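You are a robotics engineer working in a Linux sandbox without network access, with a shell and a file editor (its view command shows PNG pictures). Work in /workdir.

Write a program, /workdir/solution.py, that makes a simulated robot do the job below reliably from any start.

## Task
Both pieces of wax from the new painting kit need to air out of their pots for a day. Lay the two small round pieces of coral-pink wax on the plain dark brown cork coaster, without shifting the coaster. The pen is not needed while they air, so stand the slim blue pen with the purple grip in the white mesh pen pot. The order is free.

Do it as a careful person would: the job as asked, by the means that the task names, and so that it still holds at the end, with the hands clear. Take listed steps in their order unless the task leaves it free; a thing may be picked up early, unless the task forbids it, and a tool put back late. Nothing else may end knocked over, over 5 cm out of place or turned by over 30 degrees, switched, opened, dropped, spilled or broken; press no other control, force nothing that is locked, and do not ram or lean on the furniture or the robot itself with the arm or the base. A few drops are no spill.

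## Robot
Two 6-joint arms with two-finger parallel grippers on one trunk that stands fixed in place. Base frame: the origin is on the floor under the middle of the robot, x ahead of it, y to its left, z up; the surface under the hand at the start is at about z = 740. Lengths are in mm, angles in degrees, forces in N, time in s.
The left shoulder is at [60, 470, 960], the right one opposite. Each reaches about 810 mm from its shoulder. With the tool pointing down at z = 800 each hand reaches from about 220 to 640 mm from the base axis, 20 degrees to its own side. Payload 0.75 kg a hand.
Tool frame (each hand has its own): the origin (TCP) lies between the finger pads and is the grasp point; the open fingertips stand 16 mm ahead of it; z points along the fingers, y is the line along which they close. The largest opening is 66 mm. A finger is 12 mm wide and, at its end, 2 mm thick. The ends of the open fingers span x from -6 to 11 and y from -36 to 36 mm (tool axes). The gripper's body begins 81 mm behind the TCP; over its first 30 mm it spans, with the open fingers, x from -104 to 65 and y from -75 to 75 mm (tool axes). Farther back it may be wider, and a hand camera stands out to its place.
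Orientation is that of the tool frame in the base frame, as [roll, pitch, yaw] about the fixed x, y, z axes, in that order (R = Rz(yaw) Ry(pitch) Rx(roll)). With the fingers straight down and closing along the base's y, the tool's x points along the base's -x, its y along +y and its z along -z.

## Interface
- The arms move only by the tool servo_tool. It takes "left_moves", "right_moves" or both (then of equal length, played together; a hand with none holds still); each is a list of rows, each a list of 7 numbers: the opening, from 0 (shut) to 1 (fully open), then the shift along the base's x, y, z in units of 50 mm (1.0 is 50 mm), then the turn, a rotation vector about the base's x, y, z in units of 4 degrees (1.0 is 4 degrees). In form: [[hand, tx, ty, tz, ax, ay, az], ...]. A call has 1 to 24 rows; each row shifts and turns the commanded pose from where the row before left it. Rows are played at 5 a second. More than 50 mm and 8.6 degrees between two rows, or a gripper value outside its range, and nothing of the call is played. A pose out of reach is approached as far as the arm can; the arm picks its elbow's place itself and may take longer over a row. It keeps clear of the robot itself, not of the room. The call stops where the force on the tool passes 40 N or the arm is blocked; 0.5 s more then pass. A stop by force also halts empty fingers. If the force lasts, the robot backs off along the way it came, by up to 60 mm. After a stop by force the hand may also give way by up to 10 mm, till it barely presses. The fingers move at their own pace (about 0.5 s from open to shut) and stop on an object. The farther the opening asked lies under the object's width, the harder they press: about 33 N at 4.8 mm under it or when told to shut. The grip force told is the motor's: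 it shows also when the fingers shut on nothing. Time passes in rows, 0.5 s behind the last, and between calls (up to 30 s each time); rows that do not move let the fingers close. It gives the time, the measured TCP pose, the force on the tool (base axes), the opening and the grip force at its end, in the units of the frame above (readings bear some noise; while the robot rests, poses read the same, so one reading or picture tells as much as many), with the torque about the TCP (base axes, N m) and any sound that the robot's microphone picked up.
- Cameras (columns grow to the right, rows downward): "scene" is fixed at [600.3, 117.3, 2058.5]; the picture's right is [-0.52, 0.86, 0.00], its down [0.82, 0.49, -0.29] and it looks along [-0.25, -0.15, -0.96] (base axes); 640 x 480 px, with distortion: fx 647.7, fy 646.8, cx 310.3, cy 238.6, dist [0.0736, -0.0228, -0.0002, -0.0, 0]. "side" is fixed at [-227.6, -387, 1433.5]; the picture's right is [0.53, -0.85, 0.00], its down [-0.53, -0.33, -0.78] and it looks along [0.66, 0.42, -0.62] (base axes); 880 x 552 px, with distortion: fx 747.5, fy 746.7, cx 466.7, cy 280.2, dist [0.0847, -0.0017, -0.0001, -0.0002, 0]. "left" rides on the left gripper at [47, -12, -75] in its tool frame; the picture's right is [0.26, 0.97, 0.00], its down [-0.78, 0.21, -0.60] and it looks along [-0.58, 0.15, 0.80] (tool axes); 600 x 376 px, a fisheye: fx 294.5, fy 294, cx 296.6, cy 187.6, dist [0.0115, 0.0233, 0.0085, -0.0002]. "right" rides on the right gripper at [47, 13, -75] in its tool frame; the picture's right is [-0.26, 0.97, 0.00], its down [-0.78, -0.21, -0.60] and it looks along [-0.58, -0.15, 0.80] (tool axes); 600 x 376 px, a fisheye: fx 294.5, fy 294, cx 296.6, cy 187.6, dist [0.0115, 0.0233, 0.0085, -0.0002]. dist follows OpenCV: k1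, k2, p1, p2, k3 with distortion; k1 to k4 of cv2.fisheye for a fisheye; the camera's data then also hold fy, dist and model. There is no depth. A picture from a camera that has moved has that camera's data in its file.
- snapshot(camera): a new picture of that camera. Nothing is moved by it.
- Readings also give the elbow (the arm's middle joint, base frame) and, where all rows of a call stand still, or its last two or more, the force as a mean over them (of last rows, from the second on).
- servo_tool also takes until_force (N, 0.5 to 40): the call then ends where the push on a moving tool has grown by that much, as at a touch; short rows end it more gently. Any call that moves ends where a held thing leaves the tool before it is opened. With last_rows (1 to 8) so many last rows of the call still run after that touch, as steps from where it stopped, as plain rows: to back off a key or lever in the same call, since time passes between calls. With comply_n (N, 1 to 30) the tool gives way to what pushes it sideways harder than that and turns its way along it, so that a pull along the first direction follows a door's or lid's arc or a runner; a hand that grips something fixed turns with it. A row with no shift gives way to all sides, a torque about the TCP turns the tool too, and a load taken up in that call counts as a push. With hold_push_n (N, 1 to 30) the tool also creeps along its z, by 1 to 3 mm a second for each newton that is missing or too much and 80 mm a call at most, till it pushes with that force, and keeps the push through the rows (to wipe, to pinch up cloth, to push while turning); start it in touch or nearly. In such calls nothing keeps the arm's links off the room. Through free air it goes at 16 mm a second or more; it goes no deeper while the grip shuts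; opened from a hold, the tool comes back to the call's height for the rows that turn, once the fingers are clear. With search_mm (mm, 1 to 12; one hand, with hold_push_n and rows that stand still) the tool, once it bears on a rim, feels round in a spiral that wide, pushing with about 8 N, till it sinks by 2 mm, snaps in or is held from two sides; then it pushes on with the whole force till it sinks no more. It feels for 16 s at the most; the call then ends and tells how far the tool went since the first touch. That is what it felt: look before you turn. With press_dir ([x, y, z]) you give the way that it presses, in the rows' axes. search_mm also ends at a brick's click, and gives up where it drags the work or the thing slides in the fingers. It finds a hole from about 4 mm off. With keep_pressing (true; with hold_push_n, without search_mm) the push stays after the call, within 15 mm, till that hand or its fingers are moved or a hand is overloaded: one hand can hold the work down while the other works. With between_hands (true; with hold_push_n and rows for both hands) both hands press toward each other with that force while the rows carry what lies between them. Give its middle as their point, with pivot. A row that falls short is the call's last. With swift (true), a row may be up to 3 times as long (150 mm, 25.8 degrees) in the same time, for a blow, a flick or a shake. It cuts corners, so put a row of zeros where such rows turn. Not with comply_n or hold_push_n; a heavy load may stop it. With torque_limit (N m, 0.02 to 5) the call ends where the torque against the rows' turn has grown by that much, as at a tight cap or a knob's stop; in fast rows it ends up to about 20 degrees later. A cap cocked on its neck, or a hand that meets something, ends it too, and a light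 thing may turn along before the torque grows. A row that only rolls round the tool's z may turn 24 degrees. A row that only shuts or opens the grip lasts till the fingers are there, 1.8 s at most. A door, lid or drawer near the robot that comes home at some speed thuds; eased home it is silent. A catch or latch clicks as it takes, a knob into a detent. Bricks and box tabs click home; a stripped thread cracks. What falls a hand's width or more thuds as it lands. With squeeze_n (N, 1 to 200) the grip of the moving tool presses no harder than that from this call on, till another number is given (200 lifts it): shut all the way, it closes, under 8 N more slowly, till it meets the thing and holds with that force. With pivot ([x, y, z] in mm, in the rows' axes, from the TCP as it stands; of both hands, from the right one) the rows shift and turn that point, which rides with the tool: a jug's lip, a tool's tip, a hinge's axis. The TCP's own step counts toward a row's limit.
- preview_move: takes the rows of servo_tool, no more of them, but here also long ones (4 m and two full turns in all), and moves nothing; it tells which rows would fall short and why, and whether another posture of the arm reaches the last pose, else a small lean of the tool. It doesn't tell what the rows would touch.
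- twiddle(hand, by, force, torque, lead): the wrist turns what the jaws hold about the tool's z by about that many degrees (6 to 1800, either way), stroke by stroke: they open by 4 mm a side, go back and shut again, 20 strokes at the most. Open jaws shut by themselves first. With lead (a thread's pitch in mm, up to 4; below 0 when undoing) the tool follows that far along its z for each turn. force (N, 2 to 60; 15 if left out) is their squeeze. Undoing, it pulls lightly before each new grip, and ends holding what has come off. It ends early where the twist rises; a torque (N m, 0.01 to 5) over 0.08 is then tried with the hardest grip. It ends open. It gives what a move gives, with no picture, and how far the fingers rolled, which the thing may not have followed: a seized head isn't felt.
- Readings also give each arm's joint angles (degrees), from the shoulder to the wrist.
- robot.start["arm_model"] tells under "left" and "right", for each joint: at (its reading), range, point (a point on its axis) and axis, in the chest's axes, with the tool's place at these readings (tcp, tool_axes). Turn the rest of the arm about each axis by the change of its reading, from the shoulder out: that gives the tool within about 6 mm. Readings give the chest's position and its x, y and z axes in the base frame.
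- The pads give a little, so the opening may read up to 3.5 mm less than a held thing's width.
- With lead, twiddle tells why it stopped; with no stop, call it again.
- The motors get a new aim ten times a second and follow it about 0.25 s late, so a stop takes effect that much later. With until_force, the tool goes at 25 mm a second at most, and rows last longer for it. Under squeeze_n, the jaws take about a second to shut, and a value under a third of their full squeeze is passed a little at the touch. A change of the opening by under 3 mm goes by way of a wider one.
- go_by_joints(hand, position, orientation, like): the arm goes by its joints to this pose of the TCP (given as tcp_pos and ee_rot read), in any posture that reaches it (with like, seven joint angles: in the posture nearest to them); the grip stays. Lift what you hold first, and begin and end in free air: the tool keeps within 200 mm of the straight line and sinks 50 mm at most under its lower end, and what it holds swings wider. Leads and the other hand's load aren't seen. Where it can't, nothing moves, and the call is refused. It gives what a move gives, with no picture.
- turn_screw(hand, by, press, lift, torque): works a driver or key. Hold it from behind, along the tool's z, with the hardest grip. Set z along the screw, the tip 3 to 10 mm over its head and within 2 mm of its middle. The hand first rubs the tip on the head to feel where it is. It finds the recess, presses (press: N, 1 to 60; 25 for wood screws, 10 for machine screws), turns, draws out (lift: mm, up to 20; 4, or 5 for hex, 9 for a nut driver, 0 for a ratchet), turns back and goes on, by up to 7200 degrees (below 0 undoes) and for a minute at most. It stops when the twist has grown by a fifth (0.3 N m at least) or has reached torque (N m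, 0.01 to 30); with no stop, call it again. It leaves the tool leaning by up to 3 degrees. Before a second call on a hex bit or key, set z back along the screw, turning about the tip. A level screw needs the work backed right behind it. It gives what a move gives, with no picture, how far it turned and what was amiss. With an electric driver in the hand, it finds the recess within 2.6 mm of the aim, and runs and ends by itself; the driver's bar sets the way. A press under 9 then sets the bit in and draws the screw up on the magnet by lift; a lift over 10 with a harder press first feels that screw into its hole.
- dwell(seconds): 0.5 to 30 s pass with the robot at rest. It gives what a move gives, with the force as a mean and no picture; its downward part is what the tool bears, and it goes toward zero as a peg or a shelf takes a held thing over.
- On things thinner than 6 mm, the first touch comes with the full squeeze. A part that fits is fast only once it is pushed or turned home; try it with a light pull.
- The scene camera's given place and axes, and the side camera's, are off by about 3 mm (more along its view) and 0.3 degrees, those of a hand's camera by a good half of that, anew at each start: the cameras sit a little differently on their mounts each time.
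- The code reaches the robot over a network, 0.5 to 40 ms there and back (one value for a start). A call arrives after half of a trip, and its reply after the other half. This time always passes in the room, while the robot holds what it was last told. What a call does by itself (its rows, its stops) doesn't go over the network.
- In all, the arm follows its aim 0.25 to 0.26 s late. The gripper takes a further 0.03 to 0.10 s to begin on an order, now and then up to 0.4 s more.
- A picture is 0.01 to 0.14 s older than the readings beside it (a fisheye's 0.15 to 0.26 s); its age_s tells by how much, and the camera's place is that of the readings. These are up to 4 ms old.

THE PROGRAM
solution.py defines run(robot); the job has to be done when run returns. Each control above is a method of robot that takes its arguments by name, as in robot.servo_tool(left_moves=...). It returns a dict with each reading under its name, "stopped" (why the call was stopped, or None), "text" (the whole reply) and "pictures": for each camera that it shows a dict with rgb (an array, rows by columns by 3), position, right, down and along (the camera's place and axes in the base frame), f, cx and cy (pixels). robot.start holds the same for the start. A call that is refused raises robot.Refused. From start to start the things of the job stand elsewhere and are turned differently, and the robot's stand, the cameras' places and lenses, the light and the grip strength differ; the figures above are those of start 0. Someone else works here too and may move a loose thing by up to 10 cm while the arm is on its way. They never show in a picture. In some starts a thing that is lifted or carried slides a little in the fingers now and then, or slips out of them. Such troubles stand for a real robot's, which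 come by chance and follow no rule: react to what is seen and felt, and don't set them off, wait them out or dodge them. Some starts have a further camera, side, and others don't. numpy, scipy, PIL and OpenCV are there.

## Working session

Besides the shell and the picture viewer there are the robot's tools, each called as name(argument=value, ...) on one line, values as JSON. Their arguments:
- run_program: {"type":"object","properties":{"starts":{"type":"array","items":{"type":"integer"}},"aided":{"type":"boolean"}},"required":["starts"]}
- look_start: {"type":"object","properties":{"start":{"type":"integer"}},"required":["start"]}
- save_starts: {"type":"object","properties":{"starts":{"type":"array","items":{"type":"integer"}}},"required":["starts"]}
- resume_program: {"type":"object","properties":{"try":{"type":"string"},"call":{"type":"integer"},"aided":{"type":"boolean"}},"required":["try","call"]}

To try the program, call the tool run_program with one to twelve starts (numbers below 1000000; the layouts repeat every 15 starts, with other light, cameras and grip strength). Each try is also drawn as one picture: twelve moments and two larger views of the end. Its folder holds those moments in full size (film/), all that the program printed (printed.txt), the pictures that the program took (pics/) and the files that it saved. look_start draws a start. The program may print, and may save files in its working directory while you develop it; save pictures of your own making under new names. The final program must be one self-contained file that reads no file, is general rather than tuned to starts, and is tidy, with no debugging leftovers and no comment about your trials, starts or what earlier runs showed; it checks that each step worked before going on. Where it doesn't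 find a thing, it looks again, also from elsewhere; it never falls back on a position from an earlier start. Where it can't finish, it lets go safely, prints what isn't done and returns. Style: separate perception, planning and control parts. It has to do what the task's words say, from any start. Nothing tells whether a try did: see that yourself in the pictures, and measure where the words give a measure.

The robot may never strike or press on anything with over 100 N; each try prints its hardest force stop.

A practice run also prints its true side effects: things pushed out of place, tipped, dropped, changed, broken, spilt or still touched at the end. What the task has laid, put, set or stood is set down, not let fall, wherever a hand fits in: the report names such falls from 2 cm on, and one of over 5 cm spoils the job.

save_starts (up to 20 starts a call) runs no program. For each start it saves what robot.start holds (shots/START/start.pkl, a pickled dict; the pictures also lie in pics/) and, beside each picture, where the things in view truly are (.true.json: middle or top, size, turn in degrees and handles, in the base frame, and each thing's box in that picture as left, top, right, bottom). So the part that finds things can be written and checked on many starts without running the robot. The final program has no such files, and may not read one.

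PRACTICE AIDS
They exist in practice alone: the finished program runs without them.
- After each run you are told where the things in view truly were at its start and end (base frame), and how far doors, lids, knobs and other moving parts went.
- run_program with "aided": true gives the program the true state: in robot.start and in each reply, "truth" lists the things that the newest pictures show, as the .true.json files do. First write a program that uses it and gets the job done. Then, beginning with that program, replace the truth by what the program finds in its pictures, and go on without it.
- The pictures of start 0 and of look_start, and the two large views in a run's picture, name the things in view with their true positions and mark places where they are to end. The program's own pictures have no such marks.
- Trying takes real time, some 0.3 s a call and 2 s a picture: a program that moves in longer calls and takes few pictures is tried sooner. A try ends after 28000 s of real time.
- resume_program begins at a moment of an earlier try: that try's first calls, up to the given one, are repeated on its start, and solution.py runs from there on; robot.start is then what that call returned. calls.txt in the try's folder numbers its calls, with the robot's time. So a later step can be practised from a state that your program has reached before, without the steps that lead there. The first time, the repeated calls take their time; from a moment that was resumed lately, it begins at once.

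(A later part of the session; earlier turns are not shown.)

```bash
cd /workdir && ls && wc -l src/* && cat src/0_head.py src/1_perception.py
```

```text
build.sh
clean.py
clut.py
col.py
dbg14.py
dbg5.py
dbg5b.py
dev.py
dish.py
dish2.py
dump.py
e1.py
e2.py
e3.py
e4.py
e5.py
e6.py
ed.py
grid.py
gt.pkl
gt.py
heldt.py
lg.sh
lib0.py
lib1.py
mont.py
pics
poth.py
potm.py
pott.py
potv.py
probe_hang.py
pv.py
radt.py
reg.py
rimt.py
rimt2.py
rimt3.py
runs
shots
solution.py
src
src_v1
start0
tp2.py
tperc.py
tplan.py
tr.py
trand.py
v
   93 src/0_head.py
  486 src/1_perception.py
  340 src/2_planning.py
  178 src/3_control.py
  209 src/4_job.py
 1306 total
"""Lay two pieces of wax on a cork coaster and stand a blue pen in a mesh pot.

The overhead camera maps the table. Each hand then closes in on its target with
its own camera and finds the last millimetres of height by a light touch. The
table is mapped anew after every step, so whatever was moved, lost or misplaced
simply comes up as a step again.

Lengths are in mm and angles in degrees, in the robot's base frame.
"""

import contextlib
import functools
import itertools
from dataclasses import dataclass, replace
from typing import NamedTuple

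import cv2
import numpy as np
from scipy.optimize import least_squares
from scipy.spatial.transform import Rotation

TABLE_Z = 740.0
WORK_AREA = ((190.0, 780.0), (-520.0, 520.0))
UP = np.array([0.0, 0.0, 1.0])

WAX_COUNT, WAX_RADIUS, WAX_HEIGHT = 2, 13.0, 7.0
COASTER_RADIUS, COASTER_HEIGHT = 41.0, 5.0
POT_RADIUS, POT_HEIGHT, POT_FLOOR = 40.0, 98.0, 4.0
# Stations along the pen, from its metal tip (-) to its white back end (+).
PEN_TIP, PEN_BACK = -57.0, 68.0
PEN_LENGTH = PEN_BACK - PEN_TIP
PEN_LINE = np.linspace([PEN_TIP, 0.0, 0.0], [PEN_BACK, 0.0, 0.0], 13)
PEN_AXIS_HEIGHT, PEN_SLOPE = 6.0, -0.033

# In the tool frame: the corners of a fingertip, and where the tips pinch a thing that lay on the table.
FINGERTIP = np.array([[-3.0, 0.0, 16.0], [7.0, 0.0, 16.0]])
PINCH = np.array([1.0, 0.0, 11.0])
FULL_OPENING = 66.0


class Setback(Exception):
    """A step did not go as planned; the table has to be looked at again."""


class Pose(NamedTuple):
    place: np.ndarray
    axes: np.ndarray

    def at(self, points):
        return self.place + np.asarray(points) @ self.axes.T

    def local(self, points):
        return (np.asarray(points) - self.place) @ self.axes

    def moved(self, shift, rotation=np.zeros(3)):
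        return Pose(self.place + shift, turn_matrix(rotation) @ self.axes)

    def way_to(self, other):
        """The shift and the rotation vector that lead to another pose."""
        return other.place - self.place, turn_vector(other.axes @ self.axes.T)

    def inside(self, frame):
        return Pose(frame.local(self.place), frame.axes.T @ self.axes)

    def riding_on(self, frame):
        return Pose(frame.at(self.place), frame.axes @ self.axes)


def turn(axis, degrees):
    return Rotation.from_euler(axis, degrees, degrees=True).as_matrix()


def turn_vector(matrix):
    return Rotation.from_matrix(matrix).as_rotvec(degrees=True)


def turn_matrix(vector):
    return Rotation.from_rotvec(vector, degrees=True).as_matrix()


def direction(degrees):
    return turn("z", degrees)[:, 0]


def bearing(vector):
    return float(np.degrees(np.arctan2(vector[1], vector[0])))


def apart(a, b):
    """Distance between points as seen from above."""
    return np.linalg.norm(np.asarray(a)[..., :2] - np.asarray(b)[..., :2], axis=-1)


# ============================================================== perception


def upright_rings(radius, heights, count=36):
    angles = np.linspace(0, 2 * np.pi, count, endpoint=False)
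    return np.array([[radius * np.cos(a), radius * np.sin(a), z] for z in heights for a in angles])


def pen_part(profile):
    """Surface points of a part of the lying pen, from its (station, radius) profile."""
    angles = np.linspace(0, 2 * np.pi, 12, endpoint=False)
    return np.array([[s, r * np.cos(a), PEN_AXIS_HEIGHT + PEN_SLOPE * s + r * np.sin(a)]
                     for s, r in profile for a in angles])


# A shape names, for each colour, its convex parts; its origin lies on what it rests on.
SHAPES = {
    "wax": {"coral": [upright_rings(WAX_RADIUS, (0.5, WAX_HEIGHT - 0.5))]},
    "coaster": {"cork": [upright_rings(COASTER_RADIUS, (0.0, COASTER_HEIGHT))]},
    "pen": {"purple": [pen_part([(-32, 5.0), (-29, 6.35), (1, 6.35), (4, 5.0)])],
            "blue": [pen_part([(-48, 1.5), (-32, 3.9)]), pen_part([(4, 3.7), (52, 3.7)])]},
}
PEN_GRIP_STATION = -14.0


@dataclass(eq=False)
class Sighting:
    """A thing's origin and heading, how well the picture bears it out, and how far off it may be."""
    kind: str
    place: np.ndarray
    heading: float = 0.0
    quality: float = 1.0
    doubt: float = 0.0

    @property
    def pose(self):
        return Pose(self.place, turn("z", self.heading))


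def grown(mask, pixels):
    kernel = cv2.getStructuringElement(cv2.MORPH_ELLIPSE, (2 * pixels + 1,) * 2)
    return cv2.dilate(mask.astype(np.uint8), kernel) > 0


class View:
    """One picture: its camera geometry, and its colours relative to the table's."""

    def __init__(self, picture):
        self.position = np.array(picture["position"], float)
        axes = np.column_stack([picture["right"], picture["down"], picture["along"]])
        self.axes = Rotation.from_matrix(axes).as_matrix()
        self.focal = np.array([picture["f"], picture.get("fy", picture["f"])], float)
        self.centre = np.array([picture["cx"], picture["cy"]], float)
        self.dist = np.array(picture.get("dist", np.zeros(5)), float)
        self.on_hand = picture.get("model") == "fisheye"
        self.height_doubt = 15.0 if self.on_hand else 3.0

        logs = np.log(cv2.GaussianBlur(picture["rgb"].astype(np.float32), (0, 0), 0.8) + 4)
        red, blue, light = logs[..., 0] - logs[..., 1], logs[..., 2] - logs[..., 1], logs.mean(2)
        table = light >= np.percentile(light, 70)
        self.red, self.blue, self.light = (c - np.median(c[table]) for c in (red, blue, light))
        red, blue, light = self.red, self.blue, self.light
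        self.masks = {
            "coral": (red > 0.38) & (blue < 0.05) & (light > -2.0),
            "cork": (blue < -0.2) & (red < 0.33) & (light < -0.6) & (light > -2.3),
            "purple": (blue > 0.27) & (red > 0.02) & (blue > red) & (light > -2.0),
            "blue": (red < -0.2) & (blue > 0.03) & (light > -2.0),
        }
        coloured = np.any(list(self.masks.values()), axis=0)
        dark = ((light < -1.35) & ~grown(coloured, 1)).astype(np.uint8)
        self.robot = cv2.morphologyEx(dark, cv2.MORPH_OPEN, np.ones((5, 5))) > 0
        self.hidden = grown(self.robot, 4)
        self.hidden[[0, 1, -2, -1], :] = self.hidden[:, [0, 1, -2, -1]] = True

    def correct(self, read, true):
        """Move the camera along with its hand, from the pose read to the true one."""
        self.position, self.axes = Pose(self.position, self.axes).inside(read).riding_on(true)

    def project(self, points):
        x, y, z = np.moveaxis((np.asarray(points, float) - self.position) @ self.axes, -1, 0)
        off_axis = np.hypot(x, y) + 1e-9
        if self.on_hand:
            radius, terms = np.arctan2(off_axis, z), self.dist[:4]
        else:
            radius, terms = np.minimum(off_axis / np.maximum(z, 1e-6), 1.3), self.dist[[0, 1, 4]]
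        scale = radius * np.polyval([*terms[::-1], 1.0], radius ** 2) / off_axis
        return np.stack([x * scale, y * scale], axis=-1) * self.focal + self.centre

    def on_plane(self, pixel, z):
        """Where a pixel's ray meets a level plane; None if it hardly points down."""
        undistort = cv2.fisheye.undistortPoints if self.on_hand else cv2.undistortPoints
        flat = ((np.asarray(pixel, float) - self.centre) / self.focal).reshape(1, 1, 2)
        ray = self.axes @ np.append(undistort(flat, np.eye(3), self.dist), 1.0)
        if ray[2] > -0.2 * np.linalg.norm(ray):
            return None
        return self.position + ray * (z - self.position[2]) / ray[2]

    def pixels_per_mm(self, point):
        return self.focal[0] / np.linalg.norm(point - self.position)

    def plan(self, layers, xs, ys, z):
        """Layers of the picture laid onto a level grid, and which cells are in sight."""
        grid = np.stack(np.broadcast_arrays(xs[:, None], ys[None, :], z), axis=-1)
        pixels = self.project(grid).astype(np.float32)
        laid = [cv2.remap(layer.astype(np.float32), pixels, None, cv2.INTER_LINEAR)
                for layer in (*layers, ~self.hidden)]
        return laid[:-1], laid[-1] > 0.99


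def blobs(view, colour):
    """(middle pixel, mask) of each patch of a colour."""
    count, labels, stats, middles = cv2.connectedComponentsWithStats(view.masks[colour].astype(np.uint8))
    return [(middles[k], labels == k) for k in range(1, count) if stats[k, cv2.CC_STAT_AREA] >= 12]


def outline(mask, ignored):
    contours, _ = cv2.findContours(mask.astype(np.uint8), cv2.RETR_EXTERNAL, cv2.CHAIN_APPROX_NONE)
    pixels = np.concatenate([np.zeros((0, 1, 2), int), *contours])[:, 0]
    return pixels[~ignored[pixels[:, 1], pixels[:, 0]]].astype(float)


def convex_hull(pixels):
    return pixels[cv2.convexHull(pixels.astype(np.float32), returnPoints=False).ravel()]


def outside_by(pixels, corners):
    """Signed distance of pixels from the convex hull of corners."""
    hull = convex_hull(corners)
    edges = np.roll(hull, -1, axis=0) - hull
    normals = edges[:, ::-1] * [1, -1] / (np.linalg.norm(edges, axis=1, keepdims=True) + 1e-9)
    return (pixels @ normals.T - (hull * normals).sum(1)).max(1)


def round_outline(mask, ignored):
    """The outline of a convex thing, without the bites that glare or things in front take out of it."""
    pixels = outline(mask, ignored)
    return pixels[outside_by(pixels, np.argwhere(mask)[:, ::-1]) > -1.5]


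def fit_shape(view, shape, outlines, placing, guess, doubt):
    """Fit a shape's silhouette to the outlines seen, which are given by colour.

    placing(values, points) puts the shape's points into the base frame; guess and
    doubt are the prior on its values. Returns the values, the share of the outlines
    that fits, and the share of the silhouette that they bear out.
    """
    total = sum(len(pixels) for pixels in outlines.values())
    samples = {colour: pixels[::1 + total // 160] for colour, pixels in outlines.items() if len(pixels)}
    prior, spread = np.append(guess, -0.5), np.append(doubt, 0.3)

    def gaps(values):
        return np.concatenate([
            np.min([outside_by(pixels, view.project(placing(values, part))) for part in shape[colour]], axis=0)
            for colour, pixels in samples.items()]) - values[-1]

    def misfit(steps, scale):
        gap = gaps(prior + steps)
        return np.append(np.sign(gap) * scale * np.sqrt(np.log1p((gap / scale) ** 2)) / 1.5, steps / spread)

    steps = np.zeros(len(prior))
    for scale in (8.0, 1.5):
        steps = least_squares(misfit, steps, args=(scale,), max_nfev=25, xtol=1e-4, ftol=1e-4).x
    values = prior + steps
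    girth = sum(cv2.arcLength(convex_hull(view.project(placing(values, part))).astype(np.float32), True)
                for parts in shape.values() for part in parts)
    fitting = np.mean(np.abs(gaps(values)) < 0.9 + 0.003 * girth)
    return values[:-1], fitting, fitting * total / (0.9 * girth)


def lying(values, points):
    """Placing by x, y, z and heading."""
    cos, sin = np.cos(np.radians(values[3])), np.sin(np.radians(values[3]))
    return points @ np.array([[cos, sin, 0], [-sin, cos, 0], [0, 0, 1]]) + values[:3]


def fit_lying(view, kind, outlines, place, heading=0.0):
    """A sighting of a thing lying near a place, or None if the outlines don't bear it out."""
    if sum(len(pixels) for pixels in outlines.values()) < 10:
        return None
    doubt = [100.0, 100.0, view.height_doubt, 30.0 if kind == "pen" else 0.01]
    values, fitting, borne_out = fit_shape(view, SHAPES[kind], outlines, lying,
                                           [*place[:2], TABLE_Z, heading], doubt)
    if fitting < 0.65 or borne_out < 0.3 or abs(values[2] - TABLE_Z) > 3 * view.height_doubt:
        return None
    return Sighting(kind, values[:3], values[3], fitting * min(borne_out, 1.0))


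def in_work_area(place):
    return place is not None and all(low < v < high for v, (low, high) in zip(place, WORK_AREA))


def sized_like(view, mask, place, area, least=0.12, most=2.5):
    return least < mask.sum() / (area * view.pixels_per_mm(place) ** 2) < most


def split_touching(mask):
    """One mask for each round lobe of a patch."""
    depth = cv2.distanceTransform(mask.astype(np.uint8), cv2.DIST_L2, 5)
    count, cores = cv2.connectedComponents((depth > 0.8 * depth.max()).astype(np.uint8))
    if count != 3:
        return [mask]
    first, second = (cv2.distanceTransform((cores != k).astype(np.uint8), cv2.DIST_L2, 5) for k in (1, 2))
    return [mask & (first <= second), mask & (first > second)]


def find_waxes(view):
    """Evenly coral discs of the right size on a plain ground."""
    plain = view.masks["cork"] | (np.hypot(view.red, view.blue) < 0.25)
    speckle = np.hypot(*np.gradient(view.light))
    found = []
    for middle, patch in blobs(view, "coral"):
        place = view.on_plane(middle, TABLE_Z + WAX_HEIGHT / 2)
        if not in_work_area(place) or not sized_like(view, patch, place, np.pi * WAX_RADIUS ** 2, most=4.0):
            continue
        around = grown(patch, 6) & ~grown(patch, 3) & ~view.hidden
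        off_colour = np.percentile(view.red[patch], 75) < 0.58 or np.median(view.blue[patch]) < -0.4
        beads = np.median(view.light[patch]) < -0.9 and np.percentile(speckle[patch], 30) > 0.025
        if off_colour or beads or plain[around].sum() < 0.6 * around.sum():
            continue
        for lobe in split_touching(patch):
            place = view.on_plane(np.argwhere(lobe).mean(0)[::-1], TABLE_Z + WAX_HEIGHT / 2)
            edge = round_outline(lobe, view.hidden | grown(patch & ~lobe, 2))
            if place is not None:
                found.append(fit_lying(view, "wax", {"coral": edge}, place))
    return sorted(filter(None, found), key=lambda wax: -wax.quality)


def find_coasters(view):
    """Dark brown discs of the right size, which fingers and wax may cut into several patches."""
    ignored = view.hidden | grown(view.masks["coral"], 3)
    area = np.pi * COASTER_RADIUS ** 2
    patches = [(view.on_plane(middle, TABLE_Z + COASTER_HEIGHT), patch) for middle, patch in blobs(view, "cork")]
    patches = [(place, patch) for place, patch in patches
               if in_work_area(place) and sized_like(view, patch, place, area, least=0.03)]
    found = []
    for place, patch in patches:
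        if sized_like(view, patch, place, area):
            whole = np.any([other for at, other in patches if apart(at, place) < 1.6 * COASTER_RADIUS], axis=0)
            found.append(fit_lying(view, "coaster", {"cork": round_outline(whole, ignored)}, place))
    return sorted(filter(None, found), key=lambda coaster: -coaster.quality)


def pen_outlines(view, grip, blue):
    return {"purple": outline(grip, view.hidden), "blue": outline(blue, view.hidden | grown(grip, 4))}


def find_pens(view):
    """Lying pens whose purple grip has a blue barrel next to it."""
    blue_patches = blobs(view, "blue")
    found = []
    for middle, grip in blobs(view, "purple"):
        place = view.on_plane(middle, TABLE_Z + PEN_AXIS_HEIGHT)
        if not in_work_area(place) or not sized_like(view, grip, place, 36 * 13):
            continue
        next_to = grown(grip, 5)
        touching = [(pixel, patch) for pixel, patch in blue_patches if (patch & next_to).any()]
        if not touching:
            continue
        blue = np.any([patch for _, patch in touching], axis=0)
        barrel = view.on_plane(max(touching, key=lambda blob: blob[1].sum())[0], place[2])
        if barrel is None:
            continue
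        outlines, fits = pen_outlines(view, grip, blue), []
        for heading in (bearing(barrel - place), bearing(place - barrel)):
            origin = place - PEN_GRIP_STATION * direction(heading)
            fits.append(fit_lying(view, "pen", outlines, origin, heading))
        found.append(max(filter(None, fits), key=lambda pen: pen.quality, default=None))
    return sorted(filter(None, found), key=lambda pen: -pen.quality)


def ring_scores(view, xs, ys, z, radius, share=0.7):
    """For each grid cell: how well edges follow a level circle round it, of which this share has to be in sight."""
    cell = xs[1] - xs[0]
    (light,), seen = view.plan([view.light], xs, ys, z)
    seen &= ~view.plan([grown(np.any(list(view.masks.values()), axis=0), 3)], xs, ys, z)[0][0].astype(bool)
    along_x, along_y = np.gradient(cv2.GaussianBlur(light, (0, 0), 0.8 / cell), float(cell))
    energy = cv2.GaussianBlur(along_x ** 2 + along_y ** 2, (0, 0), 1.5 / cell) + 0.015 ** 2
    offsets = np.arange(-int(48 / cell), int(48 / cell) + 1) * cell
    dx, dy = np.meshgrid(offsets, offsets, indexing="ij")
    ring = np.exp(-0.5 * ((np.hypot(dx, dy) - radius) / 1.8) ** 2)
    ring, twice = ring / ring.sum(), 2 * np.arctan2(dy, dx)

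    def summed(layer, kernel):
        return cv2.filter2D((layer * seen).astype(np.float32), -1, kernel, borderType=cv2.BORDER_CONSTANT)

    score = (summed((along_x ** 2 - along_y ** 2) / energy, ring * np.cos(twice))
             + summed(2 * along_x * along_y / energy, ring * np.sin(twice)))
    return score / np.maximum(summed(1.0, ring), share)


def ring_mean(layer, valid, inner, outer):
    """For each grid cell: the mean of a layer's valid cells that lie between two distances from it."""
    offsets = np.arange(-outer, outer + 1)
    distances = np.hypot(*np.meshgrid(offsets, offsets))
    ring = ((inner <= distances) & (distances <= outer)).astype(np.float32)
    total, count = (cv2.filter2D(cells.astype(np.float32), -1, ring) for cells in (layer * valid, valid))
    return total / (count + 1.0)


def likeliest_pot(xs, ys, levels, scores):
    """The pot on the grid cell and the level where scores(level) is highest."""
    stack = np.array([scores(z) for z in levels])
    k, i, j = np.unravel_index(stack.argmax(), stack.shape)
    return Sighting("pot", np.array([xs[i], ys[j], levels[k]]), quality=float(stack[k, i, j]))


def find_pots(view, near=None):
    """The pot, by its rim and its foot ring together, over a floor that is no bluer than white."""
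    area = WORK_AREA if near is None else [(v - 170, v + 170) for v in near[:2]]
    xs, ys = (np.arange(low, high, 1.5) for low, high in area)
    vivid = grown(np.hypot(view.red, view.blue) > 0.24, 2)

    def scores(z):
        rim = ring_scores(view, xs, ys, z + POT_HEIGHT - 2, POT_RADIUS - 1)
        foot = ring_scores(view, xs, ys, z + 8, POT_RADIUS - 1.5)
        (bluish, light, strong), seen = view.plan([view.blue - view.red, view.light, vivid], xs, ys, z + POT_FLOOR)
        pale = seen & (strong == 0)
        tint = ring_mean(bluish, pale, 0, 21) - ring_mean(bluish, pale, 33, 45)
        white = ~grown(tint > 0.1, 14) & (ring_mean(light, seen, 0, 21) > -0.85)
        return np.sqrt(np.maximum(rim, 0) * np.maximum(foot, 0)) * white

    pot = likeliest_pot(xs, ys, TABLE_Z + (np.arange(-20.0, 21.0, 4.0) if view.on_hand else np.zeros(1)), scores)
    return [pot] if pot.quality > 0.3 else []


def find_rim(view, expected):
    """The pot from close above, where only its rim shows; None unless that is about where it is expected."""
    xs, ys = (np.arange(v - 90, v + 90, 1.0) for v in expected.place[:2])
    pot = likeliest_pot(xs, ys, expected.place[2] + np.arange(-14.0, 13.0, 2.0),
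                        lambda z: ring_scores(view, xs, ys, z + POT_HEIGHT - 2, POT_RADIUS - 1, share=0.45))
    return pot if pot.quality > 0.45 and apart(pot.place, expected.place) < 20.0 else None


def find_near(view, expected, within):
    """The thing of the expected kind that is seen nearest to the expected place, or None."""
    finders = {"wax": find_waxes, "coaster": find_coasters, "pen": find_pens,
               "pot": lambda seen: find_pots(seen, expected.place)}
    near = [thing for thing in finders[expected.kind](view) if apart(thing.place, expected.place) < within]
    return min(near, key=lambda thing: apart(thing.place, expected.place), default=None)


def silhouette(view, points):
    mask = np.zeros(view.hidden.shape, np.uint8)
    cv2.fillConvexPoly(mask, np.round(convex_hull(view.project(points))).astype(np.int32), 1)
    return mask > 0


def pen_stands_in(view, pot):
    """Whether the pen's two colours show within the pot's outline."""
    inside = silhouette(view, pot.place + upright_rings(POT_RADIUS + 10, (0.0, POT_HEIGHT + 15)))
    purple = inside & (view.blue > 0.15) & (view.red > 0.0) & (view.blue > view.red)
    blue = inside & (view.red < -0.12) & (view.blue > 0.03)
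    areas = np.array([purple.sum(), blue.sum()]) / view.pixels_per_mm(pot.place) ** 2
    return areas.sum() > 80 and areas.min() > 15


def find_held_pen(view, tool, held):
    """The pen's pose in the tool frame, sought near the one it was gripped in; None if it is not there."""
    def slipped(values):
        rotation = turn_matrix(values[3] * held.axes[:, 2] + [0.0, values[4], 0.0])
        return Pose(PINCH + values[:3] + rotation @ (held.place - PINCH), rotation @ held.axes)

    def placing(values, points):
        return tool.at(slipped(values).at(points))

    parts = [part for parts in SHAPES["pen"].values() for part in parts]
    near = grown(silhouette(view, placing(np.zeros(5), np.concatenate(parts))), 25)
    grip, blue = (cv2.morphologyEx((view.masks[colour] & near).astype(np.uint8), cv2.MORPH_OPEN, np.ones((5, 5))) > 0
                  for colour in ("purple", "blue"))
    if grip.sum() + blue.sum() < 300:
        return None
    values, fitting, _ = fit_shape(view, SHAPES["pen"], pen_outlines(view, grip, blue), placing,
                                   np.zeros(5), [4.0, 2.0, 4.0, 3.0, 8.0])
    return slipped(values) if fitting > 0.6 else None


class Calibration:
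    """How a hand truly lies against its readings: a shift and a rotation that ride on the arm's waist."""

    DOUBT = np.array([10.0, 10.0, 7.0, 3.0, 3.0, 3.0])

    def __init__(self, waist_of):
        self.waist_of, self.error, self.pairs = waist_of, np.zeros(6), []

    def shifted(self, pose, error):
        waist = turn("z", self.waist_of(pose))
        return pose.moved(waist @ error[:3], waist @ error[3:])

    def true(self, read):
        return self.shifted(read, self.error)

    def read(self, true):
        return self.shifted(true, -self.error)

    def refine(self, read, view, matches):
        """Take in pairs of (mapped thing, the hand's sighting of it) from one corrected view."""
        pose = self.true(read)
        self.pairs += [(read, pose.local(view.position), pose.local(seen.place), mapped) for mapped, seen in matches]
        self.error = least_squares(self.misfit, self.error, loss="soft_l1", f_scale=1.5).x

    def misfit(self, error):
        terms = [error / self.DOUBT]
        for read, eye, seen, mapped in self.pairs:
            gap = self.shifted(read, error).local(mapped.place) - seen
            distance = np.linalg.norm(seen - eye)
            ray = (seen - eye) / distance
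            along = gap @ ray
            terms += [(gap - along * ray) / (mapped.doubt + 1.0 + 0.008 * distance),
                      [along / (1.0 + 0.03 * distance)]]
        return np.concatenate(terms)


class Table:
    """Where the things of the job are, and which parts of the table are not bare."""

    CELL = 2.0
    XS, YS = np.arange(*WORK_AREA[0], CELL), np.arange(*WORK_AREA[1], CELL)
    GRID = np.stack(np.meshgrid(XS, YS, indexing="ij"), axis=-1)

    def __init__(self, overhead):
        self.waxes, self.coaster, self.pot, self.pen, self.pen_in_pot = [], None, None, None, False
        (light, red, blue), seen = overhead.plan([overhead.light, overhead.red, overhead.blue],
                                                 self.XS, self.YS, TABLE_Z + 4)
        edges = np.hypot(*np.gradient(light, self.CELL)) > 0.03
        self.clutter = edges | (np.hypot(red, blue) > 0.2) | (light < -0.7) | ~seen
        self.add(overhead, doubt=1.0)

    def add(self, view, doubt):
        """Fill in from a view whatever is still missing."""
        def mapped(things):
            return [replace(thing, place=np.append(thing.place[:2], TABLE_Z), doubt=doubt)
                    for thing in things if thing.quality > 0.4]

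        self.coaster = self.coaster or next(iter(mapped(find_coasters(view))), None)
        self.pot = self.pot or next(iter(mapped(find_pots(view))), None)
        for wax in mapped(find_waxes(view)):
            if len(self.waxes) < WAX_COUNT and all(apart(wax.place, known.place) > 20 + doubt for known in self.waxes):
                self.waxes.append(wax)
                if self.from_coaster(wax) < COASTER_RADIUS:
                    wax.place[2] += COASTER_HEIGHT
        if not (self.pen or self.pen_in_pot):
            outside = (pen for pen in mapped(find_pens(view))
                       if not self.pot or apart(pen.pose.at(PEN_LINE), self.pot.place).min() > POT_RADIUS - 5)
            self.pen = next(outside, None)
            self.pen_in_pot = bool(not self.pen and self.pot and pen_stands_in(view, self.pot))

    def from_coaster(self, wax):
        return apart(wax.place, self.coaster.place) if self.coaster else np.inf

    def laid(self, wax):
        """Whether a piece of wax lies wholly on the coaster."""
        return bool(self.from_coaster(wax) < COASTER_RADIUS - WAX_RADIUS)

    @property
    def landmarks(self):
        return list(filter(None, [*self.waxes, self.coaster, self.pen]))

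    @property
    def complete(self):
        return bool(len(self.waxes) == WAX_COUNT and self.coaster and self.pot and (self.pen or self.pen_in_pot))

    def footprint(self, thing, margin=0.0):
        if thing.kind != "pen":
            return apart(self.GRID, thing.place) < margin + (WAX_RADIUS if thing.kind == "wax" else COASTER_RADIUS)
        along, across = np.moveaxis((self.GRID - thing.place[:2]) @ thing.pose.axes[:2, :2], -1, 0)
        return np.hypot(along - np.clip(along, PEN_TIP, PEN_BACK), across) < margin + 7.0

    def room(self, without):
        """A function that tells how far points are from anything on the table but the given things."""
        taken = self.clutter.copy()
        for thing in without:
            taken &= ~self.footprint(thing, 8.0)
            patches = cv2.connectedComponents(taken.astype(np.uint8))[1]
            more_than_shadow = patches[taken & ~self.footprint(thing, 18.0)]
            taken &= np.isin(patches, more_than_shadow)
        for thing in self.landmarks:
            if thing not in without:
                taken |= self.footprint(thing)
        distances = self.CELL * cv2.distanceTransform((~taken).astype(np.uint8), cv2.DIST_L2, 5)

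        def distance(points):
            cells = np.round((np.asarray(points)[..., :2] - self.GRID[0, 0]) / self.CELL).astype(int)
            return distances[tuple(np.moveaxis(np.clip(cells, 0, np.array(taken.shape) - 1), -1, 0))]
        return distance
```

```bash
cd /workdir && cat src/2_planning.py
```

```text
# ================================================================ planning

# The robot keeps its hands out of a zone round its own platform.
PLATFORM_EDGE, PLATFORM_TOP = 193.0, 819.0
TALLEST_CLUTTER = 40.0
WAX_LEANS = (0.0, 8.0, 16.0, 24.0, 32.0)
YAW_OFFSETS = np.arange(-90.0, 91.0, 15.0)
PEN_LEANS = (-30.0, -24.0, -17.0, -10.0)
PEN_SKEWS = (0.0, -18.0, 18.0, -33.0, 33.0)
PEN_TILT = 19.0
# The station gripped, the end that goes down, the hand's yaw against the pen, and a cost.
PEN_HOLDS = (-25.0, PEN_BACK, 180.0, 0.0), (41.0, PEN_TIP, 0.0, 1.5)
BETWEEN_ARMS, DETOUR_COST = (300.0, 0.0), 7.0
LOOKOUT_HEIGHT = 220.0


class Grip(NamedTuple):
    """How to take a thing and to let it go."""
    opening: float  # as the fingers come down round it
    leeway: tuple  # how far they may be off: along their faces, across them, and in height
    force: float
    widths: tuple  # between which the opening shows that it is held
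    release: float  # the opening that frees it


WAX_GRIP = Grip(46.0, (3.5, 6.0, 8.0), 15.0, (19.0, 28.0), 36.0)
PEN_GRIP = Grip(36.0, (4.0, 6.0, 8.0), 30.0, (4.0, 16.0), 24.0)


def tool_axes(yaw, lean):
    """Fingers down but leaning toward yaw; the hand's camera is on the side away from yaw."""
    return turn("z", yaw) @ turn("y", 180.0 - lean)


@functools.cache
def hand_points(opening):
    """Points on the outside of the fingers, and on the underside of the gripper's body and camera."""
    fingers = [(x, side * (opening / 2 + 2 + 0.45 * back), 16 - back) for back in range(0, 81, 5)
               for x in (-3 - 0.2 * back, 7 + 0.29 * back) for side in (-1, 1)]
    rail = itertools.product((-30, 30), (-75, -38, 0, 38, 75), [-81])
    mounts = itertools.product((-104, -68, 65), (-30, 0, 30), [-81])
    return np.array([*fingers, *rail, *mounts, (52, 0, -52)], float)


class Arm:
    """An arm's kinematics.

    A posture is the waist's angle, the wrist's place out from and above the shoulder,
    and the roll, bend and roll of the wrist.
    """

    WRIST_AXES = np.array([[0.0, 0.0, -1.0], [0.0, 1.0, 0.0], [1.0, 0.0, 0.0]])

    def __init__(self, start, side):
        model = start["arm_model"][side]
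        shoulder, elbow, wrist = (np.array(model["point"][joint]) for joint in (1, 3, 5))
        self.side, self.shoulder = side, shoulder + start["chest position"]
        self.upper, self.fore, self.hand = np.linalg.norm(np.diff([shoulder, elbow, wrist, model["tcp"]], axis=0), axis=1)
        self.longest = self.upper + self.fore - 16.0
        self.outward = np.sign(self.shoulder[1])
        self.rest = Pose(self.shoulder + [240.0, 0.0, 40.0], tool_axes(0.0, 0.0))

    def waist(self, pose):
        return bearing(pose.at([0.0, 0.0, -self.hand]) - self.shoulder)

    def forearm(self, waist, out, up):
        span = np.hypot(out, up)
        cosine = (self.fore ** 2 + span ** 2 - self.upper ** 2) / (2 * self.fore * span)
        return turn("z", waist) @ turn("y", np.degrees(np.arccos(min(cosine, 1.0)) - np.arctan2(up, out)))

    def posture(self, pose):
        x, y, up = pose.at([0.0, 0.0, -self.hand]) - self.shoulder
        placed = bearing([x, y]), np.hypot(x, y), up
        wrist = self.forearm(*placed).T @ pose.axes @ self.WRIST_AXES
        return np.append(placed, Rotation.from_matrix(wrist).as_euler("XYX", degrees=True))

    def pose(self, posture):
        waist, out, up = posture[:3]
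        axes = self.forearm(waist, out, up) @ turn("XYX", posture[3:]) @ self.WRIST_AXES.T
        return Pose(self.shoulder + out * direction(waist) + up * UP + self.hand * axes[:, 2], axes)

    def within_reach(self, pose):
        """The pose, drawn toward the shoulder at its own height as far as the arm needs."""
        waist, out, up = self.posture(pose)[:3]
        return pose.moved(-max(0.0, out - np.sqrt(max(self.longest ** 2 - up ** 2, 0.0))) * direction(waist))

    def strain(self, pose):
        """How awkward a pose is for the arm; infinite if it can't be held."""
        _, out, up, twist, bend, roll = self.posture(pose)
        span = np.hypot(out, up)
        if not (230 < span < self.longest + 0.1 and 14 < bend < 118 and abs(twist) < 125 and abs(roll) < 162):
            return np.inf
        return ((max(0.0, span - 530) / 22) ** 2 + (max(0.0, 38 - bend) / 10) ** 2
                + (twist / 60) ** 2 + (roll / 90) ** 2)

    def line(self, start, goal):
        """Closely spaced poses on a straight way."""
        shift, rotation = start.way_to(goal)
        return [self.within_reach(start.moved(part * shift, part * rotation)) for part in np.linspace(0, 1, 41)]

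    def swing(self, start, goal):
        """Closely spaced poses on a way through the postures between two, which doesn't sag."""
        postures = np.linspace(self.posture(start), self.posture(goal), 121)
        floors = np.linspace(start.place[2], goal.place[2], len(postures))
        poses = [self.pose(posture) for posture in postures]
        return [self.within_reach(pose.moved(max(0.0, floor - pose.place[2]) * UP))
                for pose, floor in zip(poses, floors)]

    def raised_by_shoulder(self, pose, height):
        """The pose that results when the shoulder joint alone lifts or lowers the tool a little."""
        outward = direction(self.waist(pose))
        lever = pose.place - self.shoulder
        rotation = np.degrees(height / (lever @ outward)) * np.cross(outward, UP)
        return pose.moved(turn_matrix(rotation) @ lever - lever, rotation)


@dataclass
class Approach:
    """A way for the hand to come down on a point.

    Point and yaw are given in an anchor's frame. The load, if any, is the place
    in the tool frame that is to meet the point instead of the fingertips. Slant
    is how far out along the anchor's x the hand is for each millimetre of height.
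    """
    arm: Arm
    anchor: Sighting
    point: np.ndarray
    yaw: float
    lean: float
    cost: float = np.inf
    load: np.ndarray = None
    slant: float = 0.0

    def pose(self, height, seen=None):
        """The tool's pose with the fingertips or the load so high over the point, which stays in view."""
        anchor = seen or self.anchor
        yaw = anchor.heading + self.yaw
        axes = tool_axes(yaw, self.lean)
        if self.load is None:
            toe = axes @ (FINGERTIP.mean(0) + [0.12 * self.lean, 0.0, 0.0])
            toe[2] = (FINGERTIP @ axes[2]).min()
        else:
            toe = axes @ self.load
        if self.slant:
            aside = self.slant * min(height, PEN_LENGTH) * direction(anchor.heading)
        else:
            aside = -max(height - 15.0, 0.0) * np.tan(np.radians(max(self.lean, 0.0))) * direction(yaw)
        return Pose(anchor.pose.at(self.point) - toe + height * UP + aside, axes)

    def lookout(self):
        return self.pose(LOOKOUT_HEIGHT)


@dataclass
class Insertion:
    """A way to bring the pen into the pot; foot is the station of the end that goes down."""
    arm: Arm
    pot: Sighting
    yaw: float
    foot: float
    cost: float = np.inf

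    def lookout(self, side=1.0):
        """A pose from which the hand's camera sees the pot to one side of the held pen."""
        behind = turn("z", self.yaw) @ [-76.0, 55.0 * side * self.arm.outward, POT_HEIGHT + 125.0]
        return Pose(self.pot.place + behind, tool_axes(self.yaw, 25.0))

    def pose(self, height, held, seen=None):
        """The tool's pose with the foot of the held pen so high over the table, its top tilted from the hand."""
        foot, middle = (held.at([s, 0.0, PEN_AXIS_HEIGHT + PEN_SLOPE * s]) for s in (self.foot, 0.0))
        axes = tool_axes(self.yaw, bearing((foot - middle)[[2, 0]]) - PEN_TILT)
        back = 16.0 * max(0.0, 1 - height / POT_HEIGHT) * direction(self.yaw)
        return Pose((seen or self.pot).place + height * UP - back - axes @ foot, axes)

    def strain(self, held):
        return max(self.arm.strain(self.pose(height, held)) for height in (POT_HEIGHT + 25.0, POT_FLOOR))

    def lowest(self, held):
        """The least height of the foot at which the opened fingers still clear the rim."""
        points = self.pose(POT_FLOOR, held).at(hand_points(PEN_GRIP.release)) - self.pot.place
        over_rim = np.abs(np.hypot(points[:, 0], points[:, 1]) - POT_RADIUS) < 5.0
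        return POT_FLOOR + np.max(POT_HEIGHT + 4.0 - points[over_rim, 2], initial=0.0)


class Step(NamedTuple):
    """One thing to be taken up and brought somewhere; onward is the cost of what is then left to do with it."""
    take: Approach
    bring: object
    onward: float = 0.0

    @property
    def cost(self):
        return self.take.cost + self.bring.cost + self.onward


def cheapest(options):
    best = min(filter(None, options), key=lambda option: option.cost, default=None)
    return best if best and np.isfinite(best.cost) else None


class Planner:
    """Chooses arm, yaw and lean for each step on a mapped table, avoiding the ways that have failed before."""

    def __init__(self, arms, table, failed, detours):
        self.arms, self.table = arms, table
        self.detour_cost = DETOUR_COST * max(1, detours - 1)
        self.failed = [(way.arm, way.lookout()) for way in failed]

    def steps(self):
        """The steps that can be done now, the awkward piece of wax first and the pen last."""
        table = self.table
        waxes = [self.wax_step(wax) for wax in table.waxes if table.coaster and not table.laid(wax)]
        pens = [self.pen_step(table.pen)] if table.pen and table.pot else []
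        return sorted(filter(None, waxes), key=lambda step: -step.cost) + list(filter(None, pens))

    def distrust(self, way):
        gaps = (way.lookout().way_to(pose) for arm, pose in self.failed if arm is way.arm)
        return 4.0 * sum(np.linalg.norm(shift) < 40 and np.linalg.norm(rotation) < 20 for shift, rotation in gaps)

    def crowding(self, points, room):
        """How near points of the hand come to other things; infinite if they would hit one."""
        to_platform, to_pot = np.maximum(points[:, 0] - PLATFORM_EDGE, points[:, 2] - PLATFORM_TOP).min(), np.inf
        if self.table.pot:
            top = TABLE_Z + (PEN_LENGTH if self.table.pen_in_pot else POT_HEIGHT)
            to_pot = np.maximum(apart(points, self.table.pot.place) - POT_RADIUS, points[:, 2] - top).min()
        if to_platform < 0.0 or to_pot < 8.0:
            return np.inf
        likely_hit = np.interp(points[:, 2] - TABLE_Z, [12.0, 20.0, TALLEST_CLUTTER + 10], [1.0, 0.2, 0.0])
        return ((max(0.0, 12.0 - to_platform) / 7) ** 2 + (max(0.0, 35.0 - to_pot) / 8) ** 2
                + np.max(likely_hit * (np.maximum(10.0 - room(points), 0) / 2) ** 2))

    def rated(self, approach, opening, room, dislike=0.0):
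        arm, low = approach.arm, approach.pose(0.0)
        cost = arm.strain(low)
        if np.isfinite(cost):
            high, points = arm.within_reach(approach.pose(60.0)), hand_points(opening)
            cost = (max(cost, arm.strain(high)) + dislike + self.distrust(approach)
                    + self.crowding(np.concatenate([low.at(points), high.at(points)]), room))
        return replace(approach, cost=cost)

    def round_approaches(self, anchor, points, opening, room):
        """For each arm and lean, the best approach to any of some points, where the yaw is free."""
        return [cheapest(self.rated(Approach(arm, anchor, point, bearing(anchor.place - arm.shoulder) + offset, lean),
                                    opening, room, (lean / 14) ** 2) for point in points for offset in YAW_OFFSETS)
                for arm in self.arms for lean in WAX_LEANS]

    def coaster_spots(self, wax):
        """Where on the coaster a piece may go so that both have room."""
        coaster = self.table.coaster
        on_top = COASTER_HEIGHT * UP
        for other in self.table.waxes:
            offset = self.table.from_coaster(other)
            if other is not wax and offset < COASTER_RADIUS:
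                out = min((COASTER_RADIUS + WAX_RADIUS - offset) / 2, COASTER_RADIUS - WAX_RADIUS - 2)
                return [on_top + out * direction(bearing(coaster.place - other.place))]
        return [on_top + (COASTER_RADIUS + WAX_RADIUS) / 3 * direction(angle) for angle in range(0, 360, 45)]

    def wax_step(self, wax):
        """Bring a piece to the coaster, by way of a bare spot between the arms if that is easier."""
        def best(takes, brings):
            return cheapest(Step(take, bring) for take, bring in zip(takes, brings) if take and bring)

        table, middle = self.table, [np.zeros(3)]
        room, on_coaster = table.room(without=[wax]), table.room(without=[wax, table.coaster])
        takes = self.round_approaches(wax, middle, WAX_GRIP.opening, on_coaster if wax.place[2] > TABLE_Z else room)
        brings = self.round_approaches(table.coaster, self.coaster_spots(wax), WAX_GRIP.release, on_coaster)
        cells = table.GRID.reshape(-1, 2)
        bare = cells[np.argmax(np.minimum(room(cells), 45.0) - 0.2 * apart(cells, BETWEEN_ARMS))]
        stops = self.round_approaches(Sighting("spot", np.append(bare, TABLE_Z)), middle, WAX_GRIP.opening, room)
        first, second = best(takes, stops), best(stops, brings)
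        return cheapest([best(takes, brings), first and second and first._replace(onward=self.detour_cost + second.cost)])

    def insertion(self, take, foot):
        """The best way into the pot with the pen taken so."""
        arm, pot = take.arm, self.table.pot
        held = take.anchor.pose.inside(take.pose(0.0))
        ways = [Insertion(arm, pot, bearing(pot.place - arm.shoulder) + offset, foot) for offset in YAW_OFFSETS]
        for way in ways:
            way.cost = max(arm.strain(arm.within_reach(way.lookout())), way.strain(held)) + self.distrust(way)
        return cheapest(ways)

    def pen_step(self, pen):
        """Bring the pen into the pot, first laying it in a handier way if that is easier.

        For the pot it is taken near one end, with the fingers leaning toward the other, which will go down.
        """
        room, holds = self.table.room(without=[pen]), []
        for arm, (station, foot, yaw, dislike), lean in itertools.product(self.arms, PEN_HOLDS, PEN_LEANS):
            take = Approach(arm, pen, np.array([station, 0.0, 0.0]), yaw, lean)
            holds.append((take, self.insertion(take, foot), dislike + ((lean - PEN_LEANS[0]) / 9) ** 2))

        def into_pot(anchor):
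            return cheapest(Step(self.rated(replace(take, anchor=anchor), PEN_GRIP.opening, room, dislike), bring)
                            for take, bring, dislike in holds if bring)

        steps = [into_pot(pen)]
        if steps[0] is None or steps[0].cost > self.detour_cost:
            takes = self.pen_takes(pen, room)
            for spot in pen_spots(room):
                onward = into_pot(spot)
                for take in takes if onward else ():
                    lay = self.rated(replace(take, anchor=spot, yaw=squared(take.yaw)), PEN_GRIP.opening, room)
                    steps.append(Step(take, lay, self.detour_cost + onward.cost + apart(spot.place, pen.place) / 200))
        return cheapest(steps)

    def pen_takes(self, pen, room):
        """The few best ways to take the pen in order to lay it elsewhere, askew if need be."""
        ways = itertools.product(self.arms, (-25.0, -10.0, 15.0, 41.0), (0.0, 180.0), PEN_SKEWS, range(-30, 41, 10))
        takes = [self.rated(Approach(arm, pen, np.array([station, 0.0, 0.0]), yaw + skew, lean), PEN_GRIP.opening,
                            room, (lean / 25) ** 2 + ((station + 10) / 30) ** 2 + abs(skew) / 5)
                 for arm, station, yaw, skew, lean in ways]
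        return sorted(takes, key=lambda take: take.cost)[:6]

    def hanging_pen_lay(self, arm):
        """A way to lay down a pen that hangs from the fingers: they lean so far that it lies nearly level."""
        room = self.table.room(without=[self.table.pen])
        return cheapest(self.rated(Approach(arm, spot, np.array([-45.0, 0.0, 0.0]), 0.0, 35.0), PEN_GRIP.release, room)
                        for spot in pen_spots(room))


def squared(yaw):
    """The hand's yaw against the pen once the shut fingers have turned it into line."""
    return 180.0 * round(yaw / 180.0)


def pen_spots(room):
    """Bare places for the pen to lie in."""
    spots = (Sighting("spot", np.array([x, y, TABLE_Z]), heading) for x in (300.0, 350.0, 400.0)
             for y in np.arange(-300.0, 301.0, 60.0) for heading in range(0, 360, 45))
    return [spot for spot in spots if room(spot.pose.at(PEN_LINE)).min() > 28.0]


def lookouts(arms, table):
    """Poses from which the hands' cameras search the table, those nearest the pot first."""
    poses = [(arm, Pose(arm.shoulder + out * direction(-arm.outward * angle) + 70.0 * UP,
                        tool_axes(-arm.outward * angle, 12.0)))
             for arm in arms for angle in (15.0, 50.0) for out in (320.0, 520.0)]
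    return sorted(poses, key=lambda way: apart(way[1].place, table.pot.place) if table.pot else 0.0)
```

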